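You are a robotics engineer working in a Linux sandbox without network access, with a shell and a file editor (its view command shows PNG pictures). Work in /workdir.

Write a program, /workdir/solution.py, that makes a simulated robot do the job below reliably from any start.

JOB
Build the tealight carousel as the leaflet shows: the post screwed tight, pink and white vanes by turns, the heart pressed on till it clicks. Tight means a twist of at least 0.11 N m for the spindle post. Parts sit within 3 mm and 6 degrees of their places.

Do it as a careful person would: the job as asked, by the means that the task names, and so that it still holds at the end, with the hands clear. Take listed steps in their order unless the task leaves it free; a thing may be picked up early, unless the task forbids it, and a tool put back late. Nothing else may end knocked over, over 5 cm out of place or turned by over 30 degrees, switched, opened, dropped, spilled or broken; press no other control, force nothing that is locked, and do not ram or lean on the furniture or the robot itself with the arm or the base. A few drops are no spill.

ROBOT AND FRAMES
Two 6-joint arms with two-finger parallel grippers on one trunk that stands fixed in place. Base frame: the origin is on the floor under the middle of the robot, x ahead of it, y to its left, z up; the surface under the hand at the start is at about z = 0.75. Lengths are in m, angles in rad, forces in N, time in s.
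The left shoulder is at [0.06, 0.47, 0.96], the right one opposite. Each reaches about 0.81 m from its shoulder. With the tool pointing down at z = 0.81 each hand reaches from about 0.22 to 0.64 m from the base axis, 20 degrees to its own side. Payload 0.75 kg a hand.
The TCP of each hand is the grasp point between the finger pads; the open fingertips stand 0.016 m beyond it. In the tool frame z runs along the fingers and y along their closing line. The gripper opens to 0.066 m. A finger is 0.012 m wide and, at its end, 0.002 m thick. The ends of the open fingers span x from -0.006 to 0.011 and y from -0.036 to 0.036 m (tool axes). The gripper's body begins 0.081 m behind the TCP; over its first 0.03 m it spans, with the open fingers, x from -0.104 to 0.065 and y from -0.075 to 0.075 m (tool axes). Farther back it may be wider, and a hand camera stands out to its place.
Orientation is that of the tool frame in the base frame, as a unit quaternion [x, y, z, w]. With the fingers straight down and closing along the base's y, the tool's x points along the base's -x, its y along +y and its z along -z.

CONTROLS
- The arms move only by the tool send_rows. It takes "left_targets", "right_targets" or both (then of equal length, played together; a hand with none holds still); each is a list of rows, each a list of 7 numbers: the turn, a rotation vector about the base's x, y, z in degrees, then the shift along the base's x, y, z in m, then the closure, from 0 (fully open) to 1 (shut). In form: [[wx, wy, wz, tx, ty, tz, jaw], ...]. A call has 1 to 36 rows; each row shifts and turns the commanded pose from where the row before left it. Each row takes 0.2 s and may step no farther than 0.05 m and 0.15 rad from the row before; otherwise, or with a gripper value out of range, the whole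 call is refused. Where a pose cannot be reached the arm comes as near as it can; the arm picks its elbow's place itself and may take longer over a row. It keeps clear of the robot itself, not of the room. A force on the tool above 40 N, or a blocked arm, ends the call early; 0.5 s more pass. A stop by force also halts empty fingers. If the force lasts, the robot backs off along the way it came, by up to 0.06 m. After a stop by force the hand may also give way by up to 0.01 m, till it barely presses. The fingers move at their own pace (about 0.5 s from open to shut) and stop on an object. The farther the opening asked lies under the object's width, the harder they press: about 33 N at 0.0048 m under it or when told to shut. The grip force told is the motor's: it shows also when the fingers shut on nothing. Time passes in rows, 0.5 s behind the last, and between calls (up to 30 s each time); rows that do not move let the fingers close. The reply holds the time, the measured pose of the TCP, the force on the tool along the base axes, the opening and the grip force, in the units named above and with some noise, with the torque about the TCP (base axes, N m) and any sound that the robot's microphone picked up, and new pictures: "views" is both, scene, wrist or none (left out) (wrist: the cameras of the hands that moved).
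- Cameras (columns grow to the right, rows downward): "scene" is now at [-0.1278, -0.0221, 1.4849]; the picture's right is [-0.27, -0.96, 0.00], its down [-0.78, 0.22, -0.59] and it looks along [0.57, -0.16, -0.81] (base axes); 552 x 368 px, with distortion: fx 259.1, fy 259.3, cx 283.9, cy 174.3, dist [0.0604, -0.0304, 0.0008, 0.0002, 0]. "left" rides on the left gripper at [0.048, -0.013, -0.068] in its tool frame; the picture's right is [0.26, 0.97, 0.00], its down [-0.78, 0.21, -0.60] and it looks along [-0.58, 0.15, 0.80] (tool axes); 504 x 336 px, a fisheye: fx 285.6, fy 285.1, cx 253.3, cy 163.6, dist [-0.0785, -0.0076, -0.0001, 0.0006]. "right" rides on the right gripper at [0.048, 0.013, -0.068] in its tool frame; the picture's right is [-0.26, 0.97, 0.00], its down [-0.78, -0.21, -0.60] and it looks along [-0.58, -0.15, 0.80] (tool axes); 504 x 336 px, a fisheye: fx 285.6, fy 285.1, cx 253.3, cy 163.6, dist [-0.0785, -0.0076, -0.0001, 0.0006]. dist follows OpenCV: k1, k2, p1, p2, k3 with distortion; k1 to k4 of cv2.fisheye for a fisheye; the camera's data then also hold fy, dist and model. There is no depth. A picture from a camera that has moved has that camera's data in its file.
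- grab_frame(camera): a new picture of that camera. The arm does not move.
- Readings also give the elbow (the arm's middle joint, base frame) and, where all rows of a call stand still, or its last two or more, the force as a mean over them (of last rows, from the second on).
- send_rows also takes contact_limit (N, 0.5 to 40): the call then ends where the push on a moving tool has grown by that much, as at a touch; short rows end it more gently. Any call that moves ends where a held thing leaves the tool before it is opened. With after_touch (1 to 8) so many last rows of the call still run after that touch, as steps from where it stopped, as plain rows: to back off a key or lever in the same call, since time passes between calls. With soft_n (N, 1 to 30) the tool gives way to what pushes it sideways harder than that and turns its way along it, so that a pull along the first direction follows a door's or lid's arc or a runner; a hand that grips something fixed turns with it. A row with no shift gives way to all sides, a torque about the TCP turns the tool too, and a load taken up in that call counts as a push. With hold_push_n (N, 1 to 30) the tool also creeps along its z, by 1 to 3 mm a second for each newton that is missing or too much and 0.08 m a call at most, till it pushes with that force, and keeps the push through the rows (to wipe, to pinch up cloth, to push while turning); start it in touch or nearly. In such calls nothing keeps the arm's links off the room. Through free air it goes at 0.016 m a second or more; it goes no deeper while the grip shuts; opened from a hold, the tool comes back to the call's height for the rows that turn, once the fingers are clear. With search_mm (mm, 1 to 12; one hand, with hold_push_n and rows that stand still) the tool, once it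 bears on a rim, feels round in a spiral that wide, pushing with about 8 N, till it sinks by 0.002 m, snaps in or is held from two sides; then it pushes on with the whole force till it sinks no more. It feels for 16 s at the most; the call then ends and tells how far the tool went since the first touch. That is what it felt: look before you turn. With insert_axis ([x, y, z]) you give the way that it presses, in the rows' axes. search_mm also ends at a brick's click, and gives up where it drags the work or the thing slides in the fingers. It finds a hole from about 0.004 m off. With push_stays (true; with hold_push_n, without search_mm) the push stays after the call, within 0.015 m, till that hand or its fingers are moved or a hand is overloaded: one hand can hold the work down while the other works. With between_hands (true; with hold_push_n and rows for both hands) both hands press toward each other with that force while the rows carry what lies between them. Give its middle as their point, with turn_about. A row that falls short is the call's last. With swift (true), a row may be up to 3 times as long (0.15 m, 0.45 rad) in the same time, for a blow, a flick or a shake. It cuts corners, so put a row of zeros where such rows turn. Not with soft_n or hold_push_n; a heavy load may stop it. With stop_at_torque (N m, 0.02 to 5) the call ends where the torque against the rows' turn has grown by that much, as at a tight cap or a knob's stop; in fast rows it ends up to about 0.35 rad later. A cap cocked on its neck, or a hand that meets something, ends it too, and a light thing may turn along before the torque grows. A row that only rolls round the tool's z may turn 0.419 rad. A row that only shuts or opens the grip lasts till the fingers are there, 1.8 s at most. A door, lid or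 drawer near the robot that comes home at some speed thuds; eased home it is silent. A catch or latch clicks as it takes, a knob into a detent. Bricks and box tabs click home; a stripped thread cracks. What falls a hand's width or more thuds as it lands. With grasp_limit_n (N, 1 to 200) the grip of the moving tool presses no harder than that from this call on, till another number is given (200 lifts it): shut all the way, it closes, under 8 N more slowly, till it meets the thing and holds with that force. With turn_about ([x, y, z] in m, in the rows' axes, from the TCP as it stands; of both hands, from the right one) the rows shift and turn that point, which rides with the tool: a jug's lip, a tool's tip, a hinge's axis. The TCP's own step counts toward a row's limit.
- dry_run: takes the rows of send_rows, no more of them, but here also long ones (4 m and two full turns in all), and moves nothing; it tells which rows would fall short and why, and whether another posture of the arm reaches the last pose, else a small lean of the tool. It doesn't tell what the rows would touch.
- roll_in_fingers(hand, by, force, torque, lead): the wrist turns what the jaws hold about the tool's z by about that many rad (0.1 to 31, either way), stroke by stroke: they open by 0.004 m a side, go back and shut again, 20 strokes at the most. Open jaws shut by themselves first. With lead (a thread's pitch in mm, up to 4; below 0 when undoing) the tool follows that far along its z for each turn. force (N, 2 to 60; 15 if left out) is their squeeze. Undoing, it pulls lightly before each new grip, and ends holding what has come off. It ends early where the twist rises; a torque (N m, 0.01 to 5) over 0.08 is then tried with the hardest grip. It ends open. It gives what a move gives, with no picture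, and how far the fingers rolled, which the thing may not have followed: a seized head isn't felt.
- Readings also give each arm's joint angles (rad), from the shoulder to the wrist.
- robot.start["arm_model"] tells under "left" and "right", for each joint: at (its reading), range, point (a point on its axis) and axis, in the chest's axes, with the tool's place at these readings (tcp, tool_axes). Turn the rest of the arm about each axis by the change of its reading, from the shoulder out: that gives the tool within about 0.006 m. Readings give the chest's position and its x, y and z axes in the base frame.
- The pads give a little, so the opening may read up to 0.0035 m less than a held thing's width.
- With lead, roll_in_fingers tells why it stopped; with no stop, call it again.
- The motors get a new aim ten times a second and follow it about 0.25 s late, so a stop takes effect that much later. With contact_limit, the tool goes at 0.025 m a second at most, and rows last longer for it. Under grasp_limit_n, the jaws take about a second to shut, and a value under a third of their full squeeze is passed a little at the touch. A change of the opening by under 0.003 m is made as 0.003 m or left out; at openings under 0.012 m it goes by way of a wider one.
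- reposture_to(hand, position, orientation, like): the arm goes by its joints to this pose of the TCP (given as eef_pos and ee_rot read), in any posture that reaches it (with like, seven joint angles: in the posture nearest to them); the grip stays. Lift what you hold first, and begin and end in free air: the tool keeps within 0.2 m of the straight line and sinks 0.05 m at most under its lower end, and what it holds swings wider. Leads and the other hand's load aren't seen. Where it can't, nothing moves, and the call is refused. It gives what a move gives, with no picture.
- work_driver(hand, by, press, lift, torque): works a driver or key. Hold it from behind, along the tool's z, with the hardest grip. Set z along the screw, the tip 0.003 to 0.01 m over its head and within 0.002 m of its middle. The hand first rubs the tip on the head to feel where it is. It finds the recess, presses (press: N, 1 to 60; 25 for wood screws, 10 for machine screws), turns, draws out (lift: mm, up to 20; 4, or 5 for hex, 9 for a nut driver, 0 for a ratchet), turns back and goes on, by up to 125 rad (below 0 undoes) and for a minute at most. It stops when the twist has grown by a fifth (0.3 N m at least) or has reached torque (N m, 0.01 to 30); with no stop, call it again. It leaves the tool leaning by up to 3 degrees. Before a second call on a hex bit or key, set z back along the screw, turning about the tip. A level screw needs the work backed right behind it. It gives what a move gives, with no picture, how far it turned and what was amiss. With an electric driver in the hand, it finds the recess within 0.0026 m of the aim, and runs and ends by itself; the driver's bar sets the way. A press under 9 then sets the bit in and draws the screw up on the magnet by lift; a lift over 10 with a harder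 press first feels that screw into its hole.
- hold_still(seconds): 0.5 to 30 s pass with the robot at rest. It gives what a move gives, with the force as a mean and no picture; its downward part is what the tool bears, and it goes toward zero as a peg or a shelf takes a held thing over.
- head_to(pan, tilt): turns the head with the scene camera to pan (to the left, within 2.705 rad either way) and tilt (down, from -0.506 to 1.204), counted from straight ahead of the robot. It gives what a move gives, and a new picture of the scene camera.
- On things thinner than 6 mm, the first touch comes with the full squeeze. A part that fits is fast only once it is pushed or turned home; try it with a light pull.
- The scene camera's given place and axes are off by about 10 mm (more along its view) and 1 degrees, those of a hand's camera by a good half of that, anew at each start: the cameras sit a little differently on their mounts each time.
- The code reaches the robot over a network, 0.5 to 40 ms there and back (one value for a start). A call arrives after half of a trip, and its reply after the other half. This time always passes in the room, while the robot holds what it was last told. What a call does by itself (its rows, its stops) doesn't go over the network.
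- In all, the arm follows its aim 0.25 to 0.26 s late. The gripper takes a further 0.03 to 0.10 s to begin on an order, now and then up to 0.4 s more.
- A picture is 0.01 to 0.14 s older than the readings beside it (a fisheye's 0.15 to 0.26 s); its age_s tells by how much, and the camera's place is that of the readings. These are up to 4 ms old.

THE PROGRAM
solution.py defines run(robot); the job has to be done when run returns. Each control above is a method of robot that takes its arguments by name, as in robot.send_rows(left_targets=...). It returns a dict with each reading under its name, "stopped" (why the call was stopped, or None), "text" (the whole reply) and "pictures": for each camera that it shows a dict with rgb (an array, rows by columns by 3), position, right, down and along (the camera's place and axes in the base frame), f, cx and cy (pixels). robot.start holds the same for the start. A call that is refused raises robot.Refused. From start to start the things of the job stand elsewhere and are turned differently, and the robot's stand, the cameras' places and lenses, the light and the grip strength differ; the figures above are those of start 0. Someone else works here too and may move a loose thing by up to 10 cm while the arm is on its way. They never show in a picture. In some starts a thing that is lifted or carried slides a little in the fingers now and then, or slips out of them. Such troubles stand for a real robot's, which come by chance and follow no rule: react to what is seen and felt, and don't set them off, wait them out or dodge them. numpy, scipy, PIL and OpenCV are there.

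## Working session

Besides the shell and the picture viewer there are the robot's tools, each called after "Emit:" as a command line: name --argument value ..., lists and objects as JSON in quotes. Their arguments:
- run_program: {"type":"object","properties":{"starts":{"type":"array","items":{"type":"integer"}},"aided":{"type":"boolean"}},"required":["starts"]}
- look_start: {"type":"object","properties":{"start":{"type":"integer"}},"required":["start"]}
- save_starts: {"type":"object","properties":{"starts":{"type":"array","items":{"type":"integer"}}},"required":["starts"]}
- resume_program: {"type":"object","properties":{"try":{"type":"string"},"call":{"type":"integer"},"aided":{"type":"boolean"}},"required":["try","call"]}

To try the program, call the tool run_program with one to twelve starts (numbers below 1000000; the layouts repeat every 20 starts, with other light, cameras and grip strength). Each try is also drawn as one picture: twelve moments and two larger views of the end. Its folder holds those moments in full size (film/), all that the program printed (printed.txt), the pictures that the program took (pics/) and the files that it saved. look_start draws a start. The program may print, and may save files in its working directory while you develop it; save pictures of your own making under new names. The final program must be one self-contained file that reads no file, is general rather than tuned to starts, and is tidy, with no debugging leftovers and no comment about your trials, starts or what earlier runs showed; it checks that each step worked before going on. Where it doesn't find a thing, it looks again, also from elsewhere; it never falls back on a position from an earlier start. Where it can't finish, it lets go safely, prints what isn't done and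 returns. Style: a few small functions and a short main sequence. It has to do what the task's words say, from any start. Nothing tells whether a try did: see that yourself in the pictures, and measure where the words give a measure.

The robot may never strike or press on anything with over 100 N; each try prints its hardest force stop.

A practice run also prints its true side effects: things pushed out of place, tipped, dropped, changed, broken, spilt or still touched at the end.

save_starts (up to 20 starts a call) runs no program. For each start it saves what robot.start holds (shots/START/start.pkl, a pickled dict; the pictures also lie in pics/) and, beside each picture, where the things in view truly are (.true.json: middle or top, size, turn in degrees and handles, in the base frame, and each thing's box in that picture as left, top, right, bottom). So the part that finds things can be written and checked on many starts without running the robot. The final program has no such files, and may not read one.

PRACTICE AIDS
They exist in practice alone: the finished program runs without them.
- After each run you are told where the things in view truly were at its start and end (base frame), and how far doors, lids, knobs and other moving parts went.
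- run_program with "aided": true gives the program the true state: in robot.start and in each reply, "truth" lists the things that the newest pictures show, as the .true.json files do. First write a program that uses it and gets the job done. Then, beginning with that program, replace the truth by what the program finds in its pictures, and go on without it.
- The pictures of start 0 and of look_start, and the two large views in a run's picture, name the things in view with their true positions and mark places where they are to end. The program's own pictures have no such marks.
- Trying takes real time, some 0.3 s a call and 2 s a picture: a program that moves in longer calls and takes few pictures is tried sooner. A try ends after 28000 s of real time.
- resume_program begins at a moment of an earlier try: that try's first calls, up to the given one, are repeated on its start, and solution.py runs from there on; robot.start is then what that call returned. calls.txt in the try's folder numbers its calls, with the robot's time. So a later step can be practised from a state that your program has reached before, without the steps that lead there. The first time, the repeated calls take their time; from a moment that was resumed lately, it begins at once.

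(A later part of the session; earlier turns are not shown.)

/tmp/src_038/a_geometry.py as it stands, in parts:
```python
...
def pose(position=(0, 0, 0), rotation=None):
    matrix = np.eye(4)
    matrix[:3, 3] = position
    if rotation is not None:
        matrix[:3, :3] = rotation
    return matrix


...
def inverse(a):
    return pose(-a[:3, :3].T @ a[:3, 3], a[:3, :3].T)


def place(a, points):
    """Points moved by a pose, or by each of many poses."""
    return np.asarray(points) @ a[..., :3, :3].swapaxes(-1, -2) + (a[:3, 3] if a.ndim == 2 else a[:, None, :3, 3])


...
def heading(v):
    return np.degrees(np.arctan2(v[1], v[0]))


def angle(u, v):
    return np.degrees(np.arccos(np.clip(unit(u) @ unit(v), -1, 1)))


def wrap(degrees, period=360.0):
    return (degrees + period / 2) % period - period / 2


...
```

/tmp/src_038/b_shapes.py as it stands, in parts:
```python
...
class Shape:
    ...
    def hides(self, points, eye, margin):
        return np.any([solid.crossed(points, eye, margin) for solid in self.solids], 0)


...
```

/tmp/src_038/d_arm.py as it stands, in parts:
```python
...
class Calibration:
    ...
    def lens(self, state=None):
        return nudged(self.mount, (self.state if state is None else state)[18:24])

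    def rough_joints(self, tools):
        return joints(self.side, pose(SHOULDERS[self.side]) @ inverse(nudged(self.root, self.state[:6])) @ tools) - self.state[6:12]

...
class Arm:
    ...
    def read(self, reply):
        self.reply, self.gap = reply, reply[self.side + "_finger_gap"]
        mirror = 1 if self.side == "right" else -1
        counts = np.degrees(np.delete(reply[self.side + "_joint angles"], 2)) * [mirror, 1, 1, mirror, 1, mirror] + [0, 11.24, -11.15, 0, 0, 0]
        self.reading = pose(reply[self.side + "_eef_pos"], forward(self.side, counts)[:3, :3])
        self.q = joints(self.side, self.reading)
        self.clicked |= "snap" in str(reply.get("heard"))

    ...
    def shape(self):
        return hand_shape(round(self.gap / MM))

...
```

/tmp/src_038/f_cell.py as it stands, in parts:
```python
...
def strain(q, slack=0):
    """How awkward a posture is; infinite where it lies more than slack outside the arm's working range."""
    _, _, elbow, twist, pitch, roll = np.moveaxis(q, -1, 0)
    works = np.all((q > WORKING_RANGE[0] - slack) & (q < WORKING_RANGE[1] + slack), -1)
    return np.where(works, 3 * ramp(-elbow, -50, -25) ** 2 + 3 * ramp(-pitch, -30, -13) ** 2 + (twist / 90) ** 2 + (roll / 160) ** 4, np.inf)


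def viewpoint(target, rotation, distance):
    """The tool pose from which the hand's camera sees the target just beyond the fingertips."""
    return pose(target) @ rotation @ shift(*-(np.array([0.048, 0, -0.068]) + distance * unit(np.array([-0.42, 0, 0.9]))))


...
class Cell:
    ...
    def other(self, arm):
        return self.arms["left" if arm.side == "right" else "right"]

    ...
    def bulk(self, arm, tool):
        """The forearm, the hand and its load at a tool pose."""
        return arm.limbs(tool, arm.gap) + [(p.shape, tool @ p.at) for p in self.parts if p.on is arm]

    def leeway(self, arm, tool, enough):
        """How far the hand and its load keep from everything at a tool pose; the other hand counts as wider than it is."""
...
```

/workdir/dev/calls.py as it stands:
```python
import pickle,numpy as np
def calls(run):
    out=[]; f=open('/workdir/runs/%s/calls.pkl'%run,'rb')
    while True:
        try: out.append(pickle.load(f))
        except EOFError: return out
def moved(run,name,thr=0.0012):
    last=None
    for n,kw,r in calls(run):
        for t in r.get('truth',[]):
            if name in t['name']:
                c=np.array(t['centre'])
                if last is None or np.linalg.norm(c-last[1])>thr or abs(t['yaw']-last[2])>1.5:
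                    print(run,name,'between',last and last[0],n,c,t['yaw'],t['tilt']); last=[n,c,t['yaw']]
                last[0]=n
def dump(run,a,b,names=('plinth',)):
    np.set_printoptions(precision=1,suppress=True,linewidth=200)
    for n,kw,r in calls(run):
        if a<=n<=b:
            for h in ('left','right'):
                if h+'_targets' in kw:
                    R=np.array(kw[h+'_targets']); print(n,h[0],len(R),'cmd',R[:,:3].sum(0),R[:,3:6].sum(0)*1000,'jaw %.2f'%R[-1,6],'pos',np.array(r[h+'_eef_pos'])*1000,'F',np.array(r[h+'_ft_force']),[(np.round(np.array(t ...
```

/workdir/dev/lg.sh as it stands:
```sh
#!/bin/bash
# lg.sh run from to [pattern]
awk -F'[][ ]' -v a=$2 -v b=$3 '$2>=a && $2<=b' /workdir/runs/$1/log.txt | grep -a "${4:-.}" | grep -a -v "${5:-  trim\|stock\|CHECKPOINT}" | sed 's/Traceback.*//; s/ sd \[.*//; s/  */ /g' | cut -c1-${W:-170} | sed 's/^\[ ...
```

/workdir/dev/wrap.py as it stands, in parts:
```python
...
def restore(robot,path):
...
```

```bash
cd /workdir && for n in 66 67 69 70 71 72 73; do echo "== $n"; W=135 dev/lg.sh 038_start$n 0 9999 "TROUBLE\|DROP\|MISS" | grep -v "slipped out" | uniq -f1 | head -14; done; cat > dev/t56.py <<'EOF'
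exec(open('/workdir/dev/calls.py').read())
import sys,re
for run in sys.argv[1:]:
    C={n:r for n,kw,r in calls(run)}
    for m in re.finditer(r'\[(\d+) .*DROPPED (.*?) phase (\d) \[(.*?)\]',open('/workdir/runs/%s/log.txt'%run).read()):
        n=int(m[1]); at=np.array(m[4].split(),float); 
        pl=[t for k in sorted(C) if k<=n for t in C[k].get('truth',[]) if 'plinth' in t['name']][-1]['centre']; o=np.array([pl[0],pl[1],0.759])
        seen=[t for k in range(n,n+30) if k in C for t in C[k].get('truth',[]) if m[2] in t['name']]
        before=[t for k in range(n-60,n-6) if k in C for t in C[k].get('truth',[]) if m[2] in t['name']]
        new=[t for t in seen if all(np.linalg.norm(np.array(t['centre'])-b['centre'])>0.002 for b in before)] or seen
        t=new[-1] if new else None
        print(run[-2:],n,m[2],m[3],at.round(),'->',t and (((np.array(t['centre'])-o)*1000).round(),t['tilt']))
EOF
python dev/t56.py $(ls runs | grep ^038)
```

```text
== 66
123 DROPPED tealight phase 2 [-35.25 -36.52 63.81] gap 0.0
243 MISSING ['tealight']
294 TROUBLE the tealight or the plinth is not where it should be 
427 MISSING ['tealight']
== 67
47 TROUBLE the tealight is not where it should be 
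537 DROPPED pink vane phase 3 [-129.41 200.94 26.21] gap 0.0
596 DROPPED pink vane phase 3 [-128.05 -318.79 14. ] gap 0.009
997 DROPPED heart phase 2 [-13.44 -35.52 277.12] gap 0.0
1038 TROUBLE no grasp takes a heart to its place 
1154 MISSING ['heart']
1154 TROUBLE a heart is missing 
1194 TROUBLE no grasp takes a heart to its place 
== 69
106 TROUBLE the tealight is not where it should be 
435 TROUBLE the right hand finds no place to look from ge(cell, "hub", post, [pose(post.pose[:3, 3]) @ HUB_HOME @ between
503 DROPPED hub phase 2 [ -0.64 0.14 198.53] gap 0.0
624 MISSING ['hub']
624 TROUBLE a hub is missing 
744 MISSING ['hub']
== 70
436 DROPPED pink vane phase 2 [ 7.59 -131.84 125.6 ] gap 0.0
496 DROPPED pink vane phase 2 [-72.16 291.18 74.17] gap 0.0
551 DROPPED pink vane phase 1 [-126.29 244.9 47.26] gap 0.0
631 DROPPED pink vane phase 1 [109.58 273.89 33.87] gap 0.0
692 DROPPED pink vane phase 2 [-130.05 318.84 86.46] gap 0.0
869 TROUBLE no grasp takes a pink vane to its place 
== 71
228 DROPPED post phase 1 [ 88.93 151.24 109.79] gap 0.005
286 DROPPED post phase 2 [ 65.1 97.69 119.4 ] gap 0.0048
406 MISSING ['post']
406 TROUBLE a post is missing 
526 MISSING ['post']
== 72
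44 TROUBLE the tealight is not where it should be 
98 DROPPED tealight phase 1 [-154.28 140.23 32.45] gap 0.0005
240 DROPPED tealight phase 1 [-151.95 140.51 61.09] gap 0.0
759 DROPPED white vane phase 3 [-43.32 -36.57 167.18] gap 0.0
891 DROPPED white vane phase 2 [-33.68 79.16 249.29] gap 0.0
999 DROPPED white vane phase 2 [ 21.41 129.18 176.06] gap 0.0
1126 DROPPED white vane phase 1 [-20.52 136.25 60.68] gap 0.0
1217 DROPPED white vane phase 2 [ 35.39 209.16 121.57] gap 0.0
1399 DROPPED heart phase 3 [ 0.73 -2.39 188.25] gap 0.0
1443 TROUBLE no grasp takes a heart to its place 
== 73
241 DROPPED white vane phase 3 [ 109.44 -199.63 33.07] gap 0.0
567 DROPPED pink vane phase 1 [-130.84 211.63 54.77] gap 0.0
658 DROPPED pink vane phase 1 [ -34.46 -171.28 69.98] gap 0.0
766 DROPPED pink vane phase 3 [ -12.67 -321.31 30.71] gap 0.0
821 DROPPED pink vane phase 1 [-125.59 -316.16 60.7 ] gap 0.0
930 DROPPED pink vane phase 2 [-130.27 -321.13 49.4 ] gap 0.0
1007 DROPPED pink vane phase 2 [ -52.1 -163.98 142.58] gap 0.0
1131 TROUBLE no vane is in reach to turn the rotor by ack (most recent call last): | File "/workdir/src/j_main.py", line 
66 123 tealight 2 [-35. -37.  64.] -> (array([-37., -38.,  31.]), 14)
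67 537 pink vane 3 [-129.  201.   26.] -> (array([-129.,  203.,    7.]), 40)
67 596 pink vane 3 [-128. -319.   14.] -> (array([-129., -319.,    7.]), 40)
67 997 heart 2 [-13. -36. 277.] -> (array([  19., -103.,   12.]), 76)
68 966 tealight 2 [ 35.  42. 104.] -> (array([38., 37., 27.]), 158)
69 503 hub 2 [ -1.   0. 199.] -> (array([  0.,   0., 128.]), 1)
70 436 pink vane 2 [   8. -132.  126.] -> (array([ -25., -111.,   12.]), 170)
70 496 pink vane 2 [-72. 291.  74.] -> (array([-127.,  246.,   12.]), 170)
70 551 pink vane 1 [-126.  245.   47.] -> (array([ -25., -111.,   12.]), 170)
70 631 pink vane 1 [110. 274.  34.] -> (array([104., 263.,   7.]), 40)
70 692 pink vane 2 [-130.  319.   86.] -> (array([-128.,  363.,    2.]), 23)
71 228 post 1 [ 89. 151. 110.] -> (array([ 91., 150.,  69.]), 0)
71 286 post 2 [ 65.  98. 119.] -> (array([-18., 138.,  12.]), 90)
72 98 tealight 1 [-154.  140.   32.] -> (array([-152.,  141.,   11.]), 0)
72 240 tealight 1 [-152.  141.   61.] -> (array([-38., -38.,  27.]), 0)
72 759 white vane 3 [-43. -37. 167.] -> (array([-134.,  -32.,    7.]), 40)
72 891 white vane 2 [-34.  79. 249.] -> (array([-46.,  98.,  19.]), 80)
72 999 white vane 2 [ 21. 129. 176.] -> (array([-20., 139.,  11.]), 75)
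72 1126 white vane 1 [-21. 136.  61.] -> (array([-18., 142.,  11.]), 75)
72 1217 white vane 2 [ 35. 209. 122.] -> (array([ 35., 227.,  11.]), 132)
72 1399 heart 3 [  1.  -2. 188.] -> (array([73., 14., 25.]), 79)
73 241 white vane 3 [ 109. -200.   33.] -> (array([ 104., -205.,   11.]), 75)
73 567 pink vane 1 [-131.  212.   55.] -> (array([-136.,  216.,    7.]), 40)
73 658 pink vane 1 [ -34. -171.   70.] -> (array([ -31., -145.,   12.]), 170)
73 766 pink vane 3 [ -13. -321.   31.] -> (array([  -8., -325.,   11.]), 75)
73 821 pink vane 1 [-126. -316.   61.] -> (array([-119., -312.,    7.]), 40)
73 930 pink vane 2 [-130. -321.   49.] -> (array([-129., -338.,    7.]), 40)
73 1007 pink vane 2 [ -52. -164.  143.] -> (array([ -20., -178.,   12.]), 170)
```

```bash
cd /workdir && W=210 dev/lg.sh 038_start73 440 1135 "spun\|DONE\|TROUBLE\|fit.*hub" | grep -v "slipped" | awk '/fit/{ if ($0 ~ /[0-9][0-9]\.[0-9]*\]$/ || $0 ~ /sup 0.[0-5]/) print; next} {print}' | cut -c1-200; for n in 67:47 69:106 72:44; do python -c "
exec(open('dev/calls.py').read())
C=calls('038_start${n%:*}')
for n,kw,r in C:
    if ${n#*:}-7<=n<=${n#*:}: print(n,[(np.round(np.array(t['centre'])*1000).astype(int).tolist()) for t in r.get('truth',[]) if 'tealight' in t['name']])
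" | uniq -f1; done
```

```text
551 DONE hub [-0.06 0.26 98.39] [([0.541, -0.014, 0.887], 29.0, 0)] [([0.54, -0.014, 0.775], -91.0, 0)]
641 DONE pink vane [10.79 18.61 18.65] [([0.506, -0.185, 0.78], 0.0, 2), ([0.492, 0.017, 0.895], 147.0, 4), ([0.417, -0.332, 0.77], 115.0, 75)] [([0.54, -0.014, 0.775], -91.0, 0)]
869 spun left -41.3435 -3.2858 51.3435 44.9649
871 spun to 47.0115 [([0.54, -0.014, 0.887], -13.0, 1)]
912 DONE pink vane [-21.67 0.42 18.66] [([0.532, -0.339, 0.77], -162.0, 75), ([0.522, 0.04, 0.895], 108.0, 4), ([0.502, -0.056, 0.895], -131.0, 5)] [([0.54, -0.014, 0.775], -91.0, 0)]
978 spun right -123.7427 78.335 93.4504 -34.811
980 spun to -31.6994 [([0.541, -0.014, 0.887], -92.0, 1)]
987 spun left -43.4158 -2.0205 53.4158 -75.1151
989 spun to -73.0973 [([0.541, -0.014, 0.887], -134.0, 1)]
1129 spun left -92.6282 -43.9151 52.2968 -115.8865
1131 spun to -112.8445 [([0.541, -0.014, 0.887], -173.0, 1)]
1131 TROUBLE no vane is in reach to turn the rotor by ack (most recent call last): | File "/workdir/src/j_main.py", line 84, in build | steps[0][1](cell) | ~~~~~~~~~~~^^^^^^ | File "/workdir/src/i
40 [[418, 132, 770], [416, 4, 770], [394, -97, 770], [415, -176, 770]]
46 [[418, 132, 770], [416, 4, 770], [471, -141, 770], [415, -176, 770]]
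99 [[368, 193, 770], [528, 123, 786], [452, 124, 786], [317, -67, 770]]
105 [[358, 101, 770], [528, 123, 786], [452, 124, 786], [317, -67, 770]]
37 [[336, 75, 770], [319, -20, 770], [294, -163, 769], [361, -254, 770]]
43 [[336, 75, 770], [368, 28, 770], [294, -163, 769], [361, -254, 770]]
```

```bash
cd /workdir && grep -a "TROUBLE.*no free way" runs/038_start67/log.txt | head -1 | sed 's/  */ /g; s/[~^]//g' | cut -c1-900; cat > dev/t57.py <<'EOF'
exec(open('/workdir/dev/wrap.py').read())
import sys
cell = restore(None, sys.argv[1])
part = [p for p in cell.parts if p.held][0]; holder = part.on; arm = cell.other(holder)
spot = part.pose[:3,3] - float(sys.argv[2]) * MM * UP; across = holder.eye - spot
print(part.kind.name, spot, holder.side, holder.q, angle(holder.pose[:3,2], -UP), heading(holder.pose[:3,2]), arm.shoulder)
for distances,tilts in (((0.16, 0.19, 0.23),(10, 22, 34, 46)),((0.28,0.34),(10,22,34,46,58))):
    tools = np.array([viewpoint(spot, aim(azimuth, tilt, roll), distance) for azimuth in range(0, 360, 15) for tilt in tilts for roll in (-30, 0, 30) for distance in distances])
    eyes = (tools @ arm.calibration.lens())[:, :3, 3]
    ok = np.isfinite(strain(arm.calibration.rough_joints(tools)))
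    screens = cell.bulk(holder, holder.pose)[:1]
    around = spot + 6 * MM * np.array([[1, 0, 0.3], [-1, 0, 0.3], [0, 1, 0.3], [0, -1, 0.3]])
    H = np.array([np.any([shape.hides(place(inverse(at), around), place(inverse(at), eyes[k]), 0) for shape, at in screens], 0).sum() for k in np.flatnonzero(ok)])
    L = np.array([cell.leeway(arm, tools[k], 0.016) for k in np.flatnonzero(ok)])
    print(ok.sum(), np.bincount(H), (L > 0.015).sum(), np.bincount(H[L > 0.015]))
EOF
python dev/t57.py runs/038_start68/ck_169.pkl 7; python dev/t57.py runs/038_start69/ck_435.pkl 7
```

```text
[1671 3529s 5160r] TROUBLE the left arm finds no free way Traceback (most recent call last): | File "/workdir/src/j_main.py", line 81, in build | take_stock(cell) |  | File "solution.py", line 39, in take_stock | _take_stock(cell) |  | File "/workdir/src/j_main.py", line 50, in take_stock | fresh = cell.survey(variety=round_ > 0 or not first) | File "/workdir/src/f_cell.py", line 135, in survey | self.travel(arm, tool) |  | File "/workdir/src/f_cell.py", line 84, in travel | raise Trouble("the %s arm finds no free way" % arm.side) | <run_path>.Trouble: the left arm finds no free way | 
tealight [ 0.037 -0.037  0.021] right [ 43.751  65.213  46.657 -34.378  50.601  68.504] 33.73118314484348 -6.709195845083443 [-0.48   0.537  0.201]
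59 [56  1  1  0  1] 0 []
105 [73  7  4  0 21] 58 [45  6  3  0  4]
hub [-0.001  0.001  0.155] left [-48.088  48.078  49.153  20.185  70.304 -56.473] 24.440604665590197 5.873134002886429 [-0.421 -0.558  0.201]
98 [74 13  3  4  4] 3 [1 1 1]
127 [88 14  6  6 13] 96 [70 11  3  3  9]
```

```bash
cd /workdir; ls; wc -l src/*.py
```

```text
d4
dev
final.py
pics
runs
shots
solution.py
src
start0
v
   90 src/a_geometry.py
  154 src/b_shapes.py
  153 src/c_vision.py
  278 src/d_arm.py
  143 src/e_parts.py
  138 src/f_cell.py
   87 src/g_plan.py
  275 src/h_skills.py
  216 src/i_steps.py
  108 src/j_main.py
 1642 total
```

```bash
cd /workdir; cat src/a_geometry.py src/b_shapes.py src/c_vision.py
```

```text
import copy
import itertools
from collections import namedtuple
from functools import cached_property, lru_cache, partial

import cv2
import numpy as np
from scipy.spatial import ConvexHull
from scipy.spatial.transform import Rotation

MM = 0.001
UP = np.array([0.0, 0.0, 1.0])
RANDOM = np.random.default_rng(1)


class Trouble(Exception):
    """A step did not come off as planned."""


# ---------------------------------------------------------------- poses (4 x 4 matrices, angles in degrees)

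def pose(position=(0, 0, 0), rotation=None):
    matrix = np.eye(4)
    matrix[:3, 3] = position
    if rotation is not None:
        matrix[:3, :3] = rotation
    return matrix


def shift(x=0.0, y=0.0, z=0.0):
    return pose((x, y, z))


def turn(axis, degrees):
    i, j = {"x": (1, 2), "y": (2, 0), "z": (0, 1)}[axis]
    c, s = np.cos(np.radians(degrees)), np.sin(np.radians(degrees))
    matrix = np.eye(4)
    matrix[i, i], matrix[i, j], matrix[j, i], matrix[j, j] = c, -s, s, c
    return matrix


def inverse(a):
    return pose(-a[:3, :3].T @ a[:3, 3], a[:3, :3].T)


def place(a, points):
    """Points moved by a pose, or by each of many poses."""
    return np.asarray(points) @ a[..., :3, :3].swapaxes(-1, -2) + (a[:3, 3] if a.ndim == 2 else a[:, None, :3, 3])


def nudged(a, step):
    """The pose shifted by step[:3] and turned about its own origin by the rotation vector step[3:]."""
    return pose(a[:3, 3] + step[:3], cv2.Rodrigues(np.array(step[3:], float))[0] @ a[:3, :3])


def search(score, guess, doubt, rounds=7, count=200):
    """The pose with the highest score, found by drawing poses ever closer round the best ones so far."""
    mean = np.zeros(6)
    for _ in range(rounds):
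        steps, poses = RANDOM.multivariate_normal(mean, doubt, count), np.tile(guess, (count, 1, 1))
        poses[:, :3, :3] = Rotation.from_rotvec(steps[:, 3:]).as_matrix() @ guess[:3, :3]
        poses[:, :3, 3] += steps[:, :3]
        best = steps[np.argsort(-score(poses))[:count // 8]]
        mean, doubt = best.mean(0), 0.8 * np.cov(best.T) + 0.2 * doubt
    return nudged(guess, mean)


def difference(a, b):
    """The step that nudges b into a."""
    return np.r_[a[:3, 3] - b[:3, 3], Rotation.from_matrix(a[:3, :3] @ b[:3, :3].T).as_rotvec()]


def unit(v):
    return v / np.maximum(np.linalg.norm(v, axis=-1, keepdims=True), 1e-12)


def heading(v):
    return np.degrees(np.arctan2(v[1], v[0]))


def angle(u, v):
    return np.degrees(np.arccos(np.clip(unit(u) @ unit(v), -1, 1)))


def wrap(degrees, period=360.0):
    return (degrees + period / 2) % period - period / 2


def ramp(x, low, high):
    return np.clip((x - low) / (high - low), 0, 1)


# ---------------------------------------------------------------- shapes (outlines in mm, results in m)

def circle(radius, sides=32, phase=0.0):
    a = np.radians(phase) + np.arange(sides) * 2 * np.pi / sides
    return radius * np.c_[np.cos(a), np.sin(a)]


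def box(x0, x1, y0, y1):
    return np.array([[x0, y0], [x1, y0], [x1, y1], [x0, y1]], float)


class Piece:
    """A convex body between two outlines, with points along its edges.

    A "solid" hides what is behind it, a "wall" does not, a "bore" is a wall seen from within
    and a "mark" is the rim of a hole in a top face. Edges without a colour are not looked for.
    """

    def __init__(self, outline, low, high, colour=None, at=np.eye(4), kind="solid", spacing=1.5, top=None):
        order = -1 if kind in ("bore", "mark") else 1
        lower, upper = (np.c_[ring, np.full(len(ring), z)][::order] for ring, z in ((outline, low), (outline if top is None else top, high)))
        sides = unit(np.cross(np.roll(upper, -1, 0) - lower, upper - np.roll(lower, -1, 0)))
        rows = []
        for i, side in enumerate(sides):
            edges = [(upper[i], upper[i + 1 - len(sides)], UP, side)]
            if kind != "mark":
                edges += [(lower[i], lower[i + 1 - len(sides)], -UP, side), (lower[i], upper[i], sides[i - 1], side)]
            for start, end, first, second in edges:
                count = max(1, round(np.linalg.norm(end - start) / spacing))
                rows += [(start + (end - start) * (k + 0.5) / count, unit(end - start), first, second) for k in range(count)]
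        rows = np.array(rows)
        self.points = place(at, rows[:, 0] * MM)
        self.tangent, self.first, self.second = (rows[:, k] @ at[:3, :3].T for k in (1, 2, 3))
        self.corners = place(at, np.r_[lower, upper] * MM)
        self.normals = np.r_[sides, [UP, -UP]] @ at[:3, :3].T
        self.extent = (self.normals @ self.corners.T).max(1)
        self.middle = self.corners.mean(0)
        self.radius = np.linalg.norm(self.corners - self.middle, axis=1).max()
        self.colour, self.kind = colour, kind

    def crossed(self, points, eye, margin):
        """Which of the lines from the points to the eye pass through the body."""
        aside = np.sum((self.middle - eye) ** 2) - (unit(points - eye) @ (self.middle - eye)) ** 2
        near = np.flatnonzero((aside < (self.radius + 2 * abs(margin)) ** 2) & (self.distance(eye) > 12 * MM))
        depth = self.extent + margin - points[near] @ self.normals.T
        rate = (eye - points[near]) @ self.normals.T
        t = depth / np.where(np.abs(rate) < 1e-9, 1e-9, rate)
        hit = np.zeros(len(points), bool)
        hit[near] = np.where(rate < 0, t, 0).max(1) < np.where(rate < 0, 1, t).min(1)
        return hit

    def skin(self, area=25 * MM ** 2):
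        """The colour, points spread evenly over the surface, and their normals scaled to the area that each stands for."""
        hull = ConvexHull(self.corners)
        a, b, c = self.corners[hull.simplices].swapaxes(0, 1)
        count = int(hull.area / area) + 1
        faces = np.searchsorted(np.cumsum(np.linalg.norm(np.cross(b - a, c - a), axis=1) / 2), (np.arange(count) + 0.5) * hull.area / count)
        u, v = (np.arange(count)[:, None] * step % 1 for step in (0.75488, 0.56984))
        u, v = np.where(u + v > 1, 1 - u, u), np.where(u + v > 1, 1 - v, v)
        return self.colour, a[faces] + u * (b - a)[faces] + v * (c - a)[faces], hull.equations[faces, :3] * hull.area / count

    def distance(self, points):
        return (points @ self.normals.T - self.extent).max(-1)


class Shape:
    def __init__(self, *pieces):
        self.pieces = pieces
        self.bodies = [piece for piece in pieces if piece.kind in ("solid", "wall")]
        self.solids = [piece for piece in pieces if piece.kind == "solid"]
        for name in ("points", "tangent", "first", "second", "corners"):
            setattr(self, name, np.concatenate([getattr(piece, name) for piece in pieces]))
        self.colour = np.concatenate([[piece.colour or ""] * len(piece.points) for piece in pieces])
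        self.marks = np.concatenate([[piece.kind == "mark"] * len(piece.points) for piece in pieces])
        self.middle = (self.corners.min(0) + self.corners.max(0)) / 2
        self.radius = np.linalg.norm(self.corners - self.middle, axis=1).max()

    @cached_property
    def skin(self):
        return [piece.skin() for piece in self.solids if piece.colour not in (None, "any")]

    def outline(self, eye):
        """The edge points that stand out against something of another colour."""
        first, second = (np.einsum("ij,ij->i", normal, eye - self.points) > 0 for normal in (self.first, self.second))
        seen = np.flatnonzero(np.where(self.marks, first, first != second) & (self.colour != ""))
        for solid in self.solids:
            alike = (self.colour[seen] == solid.colour) & ~self.marks[seen]
            seen = seen[~solid.crossed(self.points[seen] + (self.points[seen] - eye) * alike[:, None], eye, -0.05 * MM)]
        return seen

    def hides(self, points, eye, margin):
        return np.any([solid.crossed(points, eye, margin) for solid in self.solids], 0)


def clearance(a, a_pose, b, b_pose, enough):
    """The gap between two shapes, up to enough; below zero where they overlap."""
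    to_b = inverse(b_pose) @ a_pose
    if np.linalg.norm(place(to_b, a.middle) - b.middle) > a.radius + b.radius + enough:
        return enough
    middles, radii = place(to_b, [p.middle for p in a.bodies]), np.array([p.radius for p in a.bodies])
    for other in b.bodies:
        for k in np.flatnonzero(other.distance(middles) - radii < enough):
            own = a.bodies[k]
            enough = min(enough, other.distance(place(to_b, own.points)).min(), own.distance(place(inverse(to_b), other.points)).min())
    return enough


def vane_shape(colour):
    half = np.array([(26, 4), (40.3, 17), (68, 20.8), (76, 12)])
    return Shape(Piece(box(-3.5, 3.5, -3.5, 3.5), -13, 0, "beige"), Piece(box(-4.2, 27.7, -4.8, 4.8), 0, 12.6, colour),
                 Piece(np.r_[half * [1, -1], half[::-1]], -0.9, 0.9, colour, shift(z=6.4 * MM) @ turn("x", 28)))


@lru_cache(None)
def hand_shape(gap_mm):
    """The gripper in its tool frame. Only the fingers' edges are looked for."""
    pieces = [Piece(box(-30, 28, -75, 75), -110, -72, spacing=6), Piece(box(-40, 38, -36, 36), -140, -76, spacing=6),
              Piece(box(36, 63, -26, 26), -102, -70, spacing=6), Piece(box(-111, -40, -23, 23), -145, -95, spacing=6),
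              Piece(box(-32, 30, -36, 36), -230, -140, spacing=10)]
    for sign in (1, -1):
        def section(x0, x1, y0, y1):
            return box(x0, x1, *sorted((sign * (gap_mm / 2 + y0), sign * (gap_mm / 2 + y1))))

        pieces += [Piece(section(-21.3, 19.3, 5.3, 25.7), -40, 14.9, "dark", top=section(-1.55, 8.3, -0.15, 1.75)),
                   Piece(section(-29, 33, 6, 32), -66, -39, spacing=4, top=section(-22, 24, 5, 29))]
    return Shape(*pieces)


RINGS = [turn("z", 45 + 90 * k) @ shift(54 * MM, 0, 16 * MM) for k in range(4)]
BLOCKS = [shift(-70 * MM, y * MM) for y in (-294, -232, -170, 170, 232, 294)]
SOCKETS = [turn("z", 60 * k) @ shift(21 * MM, 0, 18 * MM) for k in range(6)]
STANDS = [Piece(box(-w, w, -w, w), 0, 20, "beige", at, kind) for at in BLOCKS for w, kind in ((12.3, "solid"), (3.75, "mark"))]
BOARD = Shape(Piece(box(-190, 150, -380, 380), -0.02, 0, "teal", kind="wall", spacing=8), *STANDS)
PLINTH = Shape(Piece(circle(84, 64), 0, 15, "grey", spacing=4), Piece(circle(83, 64), 15, 16, "grey", spacing=4),
               Piece(circle(11), 16, 20.3, "gold"), Piece(circle(4, 16), 20.3, 32.3, "gold"),
               *[Piece(circle(r), 0, 6.4, "gold", at, kind) for at in RINGS for r, kind in ((22.6, "wall"), (20, "bore"))])
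KIT = Shape(*BOARD.pieces, *PLINTH.pieces)
TEALIGHT = Shape(Piece(circle(18.9, 48), 0, 15.9, spacing=4), Piece(circle(18.7, 48), 15.9, 16, "wax", spacing=2.5), Piece(circle(0.8, 4), 16, 23))
WAX = Shape(Piece(circle(18.0, 64), 15.15, 15.25, "rosy"))
POST = Shape(Piece(circle(11.8), 0, 15.3, "gold"), Piece(circle(6.7), 15.3, 76.7, "gold"), Piece(circle(12.1), 76.7, 95.4, "gold"),
             Piece(circle(2.8, 16), 95.4, 137, "any"))
HUB = Shape(Piece(circle(33, 6, 30), 0, 18, "brown"), Piece(circle(3.5, 16), 0, 18, "brown", kind="mark"),
            *[Piece(box(-3.82, 3.82, -3.82, 3.82), -18, 0, "brown", at, "mark") for at in SOCKETS])
HEART = Shape(Piece(circle(7.9, 24), 0, 18, "gold"),
              *[Piece(outline, -6.2, 6.2, "red", turn("x", 90)) for outline in (
                  circle(7.3, 24) + [7.6, 35.1], circle(7.3, 24) + [-7.6, 35.1], [(0, 18.3), (12.3, 29.1), (0, 35.1), (-12.3, 29.1)])])
CAROUSEL = Shape(Piece(circle(14, 8), 20, 160, spacing=6), Piece(circle(100, 20), 128, 157, spacing=8))
FOREARM_SHAPE = Shape(Piece(circle(34, 6), 0, 310, spacing=20))
VANES = {colour: vane_shape(colour) for colour in ("pink", "white")}
ROOM = Shape(Piece(box(-190, 150, -380, 380), -30, -2, spacing=100), Piece(box(-400, 500, -600, 600), -200, -11, spacing=200),
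             Piece(box(235, 400, -280, 280), -9, 275, spacing=30))
FIXTURES = Shape(*ROOM.pieces, *STANDS)


# ---------------------------------------------------------------- pictures

def colour_maps(rgb):
    """How much each pixel looks like each material."""
    r, g, b = cv2.split(cv2.GaussianBlur(rgb, (0, 0), 0.7))
    total = r + g + b + 30
    red, yellow, light = (r - g) / total, (g - b) / total, (r + g + b) / 3
    neutral = 1 - ramp(np.hypot(red, yellow), 0.04, 0.08)
    return dict(
        pink=ramp(red, 0.04, 0.12) * ramp(-yellow, -0.01, 0.02),
        red=ramp(red, 0.17, 0.27) * ramp(-yellow, -0.03, 0.0),
        wax=ramp(light, 110, 150) * ramp(-yellow, -0.03, -0.005) * ramp(-red, -0.14, -0.1) * ramp(red, -0.05, -0.02),
        rosy=ramp(red + 0.08 * ramp(light, 205, 250), 0.005, 0.06) * ramp(-red, -0.19, -0.15) * ramp(-yellow, -0.04, -0.02) * ramp(light, 80, 120),
        gold=ramp(yellow, 0.06, 0.14),
        beige=ramp(yellow, 0.02, 0.06) * ramp(red, -0.04, 0.0),
        brown=ramp(0.85 * red - yellow, -0.003, 0.012) * ramp(yellow, 0.0, 0.03) * ramp(-light, -200, -160),
        white=neutral * ramp(light, 60, 110),
        grey=ramp(red, -0.09, -0.05),
        teal=ramp(-red, 0.04, 0.09),
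        dark=neutral * ramp(-light, -130, -90),
        any=np.ones_like(r))


def sample(image, pixels):
    pixels = pixels.astype(np.float32)
    return cv2.remap(image, pixels[..., 0], pixels[..., 1], cv2.INTER_LINEAR, borderMode=cv2.BORDER_REPLICATE)


class View:
    """A picture, the pose of its camera and the things (shape, pose) that may stand in the way."""

    def __init__(self, picture, at, screens=()):
        self.rgb = picture["rgb"].astype(np.float32)
        self.maps = colour_maps(self.rgb)
        self.focal = np.array([picture["f"], picture["fy"]])
        self.centre = np.array([picture["cx"], picture["cy"]])
        self.lens, self.fisheye = picture["dist"], picture["model"] == "fisheye"
        self.pose, self.screens = at, list(screens)

    def pixels(self, local):
        """Where points given in the camera's frame appear."""
        off = np.maximum(np.hypot(local[..., 0], local[..., 1]), 1e-9)
        theta = np.minimum(np.arctan2(off, local[..., 2]), 1.5 if self.fisheye else 1.0)
        r, terms = (theta, self.lens[:4]) if self.fisheye else (np.tan(theta), self.lens[:2])
        return self.centre + self.focal * local[..., :2] * (r * np.polyval(np.r_[terms[::-1], 1], r * r) / off)[..., None]

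    def project(self, points):
        return self.pixels(place(inverse(self.pose), points))

    def inside(self, pixels):
        framed = np.all((pixels > 3) & (pixels < np.array(self.rgb.shape[1::-1]) - 4), -1)
        return framed & (np.linalg.norm((pixels - self.centre) / self.focal, axis=-1) < 0.97)

    def evidence(self, colour, points):
        """From 1 where the picture has that colour at the points to -1 where it has another; 0 where it cannot tell."""
        pixels = self.project(points)
        return (2 * sample(self.maps[colour], pixels) - 1) * (1 - sample(self.maps["dark"], pixels)) * self.inside(pixels)

    def shows(self, points, screens=()):
        seen = self.inside(self.project(points))
        for shape, at in [*self.screens, *screens]:
            back = inverse(at)
            seen[seen] = ~shape.hides(place(back, points[seen]), place(back, self.pose[:3, 3]), 0.7 * MM)
        return seen


def find_edges(view, shape, at, seen, reach):
    """Looks across the expected edges for the real ones: their pixels, normals (shorter at close range) and weights."""
    local = inverse(view.pose) @ at
    points, marks = shape.points[seen], shape.marks[seen, None]
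    pixels = view.pixels(place(local, points))
    along = view.pixels(place(local, points + 1e-4 * shape.tangent[seen])) - pixels
    outward = view.pixels(place(local, points + 1e-4 * (shape.first[seen] * ~marks + shape.second[seen]))) - pixels
    normal = unit(along[:, ::-1] * [1, -1])
    normal *= np.sign(np.einsum("ij,ij->i", normal, outward) + 1e-12)[:, None]
    offsets = np.arange(-reach - 3, reach + 4)
    lines = pixels[:, None] + offsets[:, None] * normal[:, None]
    rgb, member = sample(view.rgb, lines), np.zeros(lines.shape[:2], np.float32)
    for colour in set(shape.colour[seen]):
        rows = shape.colour[seen] == colour
        member[rows] = sample(view.maps[colour], lines[rows])
        if colour == "rosy":
            rgb[rows] = 60 * member[rows, :, None]

    def moved(values, by):
        return values[:, 3 + by:4 + by + 2 * reach]

    step = moved(rgb, -1) - moved(rgb, 1) + 0.5 * (moved(rgb, -2) - moved(rgb, 2))
    contrast = np.linalg.norm(step, axis=2)
    peak = (contrast >= np.roll(contrast, 1, 1)) & (contrast >= np.roll(contrast, -1, 1))
    within, without = np.maximum(moved(member, -2), moved(member, -3)), np.minimum(moved(member, 2), moved(member, 3))
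    score = within * np.where(marks, step.sum(2) > 0, 1 - 0.85 * without) * np.minimum(contrast, 150) * peak
    best = np.argmax(score * np.exp(-0.5 * (offsets[3:-3] / (0.8 * reach)) ** 2), 1)
    rows = np.arange(len(seen))
    window = rgb[rows[:, None], best[:, None] + np.arange(1, 6)]
    slope = np.maximum(np.einsum("ijk,ik->ij", window[:, :-1] - window[:, 1:], unit(step[rows, best])), 0) ** 1.5
    offset = best - reach + slope @ [-1.5, -0.5, 0.5, 1.5] / (slope.sum(1) + 1e-6)
    closeness = np.maximum(0.14 / np.linalg.norm(place(local, points), axis=1), 1)
    return pixels + offset[:, None] * normal, normal / closeness[:, None], ramp(score[rows, best], 12, 50)


Fit = namedtuple("Fit", "pose doubt support count")


def fit(views, shape, guess, doubt, reaches=(8, 5, 3, 2), screens=()):
    """Lays the shape's edges on those in the pictures. doubt is the covariance of the guess."""
    at, stiffness = guess, np.linalg.inv(doubt)
    for reach in reaches:
        found = []
        for view in views:
            seen = shape.outline((inverse(at) @ view.pose)[:3, 3])
            seen = seen[view.shows(place(at, shape.points[seen]), screens)]
            if len(seen) > 3:
                found.append((view, shape.points[seen], *find_edges(view, shape, at, seen, reach)))
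        if not found:
            return Fit(guess, doubt, 0.0, 0)

        def misses(trial):
            return np.concatenate([np.einsum("ij,ij->i", v.project(place(trial, p)) - pixels, n) for v, p, pixels, n, _ in found])

        weight = np.concatenate([f[4] for f in found])
        share = np.concatenate([np.full(len(f[4]), 1 / (0.5 + f[4].sum() / 150)) for f in found])
        miss = misses(at)
        slopes = np.array([misses(nudged(at, 1e-5 * axis)) - miss for axis in np.eye(6)]).T / 1e-5
        for scale in np.maximum(0.5, reach / np.array([2, 4, 8, 16])):
            trust = weight * share / (1 + (miss / scale) ** 2) / max(1, scale) ** 2
            information = slopes.T @ (slopes * trust[:, None]) + stiffness
            at = nudged(at, -np.linalg.solve(information, slopes.T @ (trust * miss) + stiffness @ difference(at, guess)))
            miss = misses(at)
    return Fit(at, np.linalg.inv(information), np.mean(weight * (np.abs(miss) < 1.2)), len(miss))


def coverage(views, shape, poses):
    """How many pixels of its own colours the shape covers in each of the poses, less those of other colours."""
    total = np.zeros(len(poses))
    for colour, spots, areas in shape.skin:
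        points, facing = place(poses, spots), areas @ poses[:, :3, :3].swapaxes(1, 2)
        for view in views:
            sight = view.pose[:3, 3] - points
            size = np.maximum(np.einsum("ijk,ijk->ij", facing, sight), 0) / np.einsum("ijk,ijk->ij", sight, sight) ** 1.5
            total += (view.evidence(colour, points) * size).sum(1) * view.focal.prod()
    return total


def spread(mm, degrees):
    """The covariance of a pose that is known to about so many mm and degrees."""
    return np.diag(np.r_[np.broadcast_to(mm, 3) * MM, np.radians(np.broadcast_to(degrees, 3))] ** 2)


def camera_of(picture):
    return pose(picture["position"], Rotation.from_matrix(np.c_[picture["right"], picture["down"], picture["along"]]).as_matrix())
```

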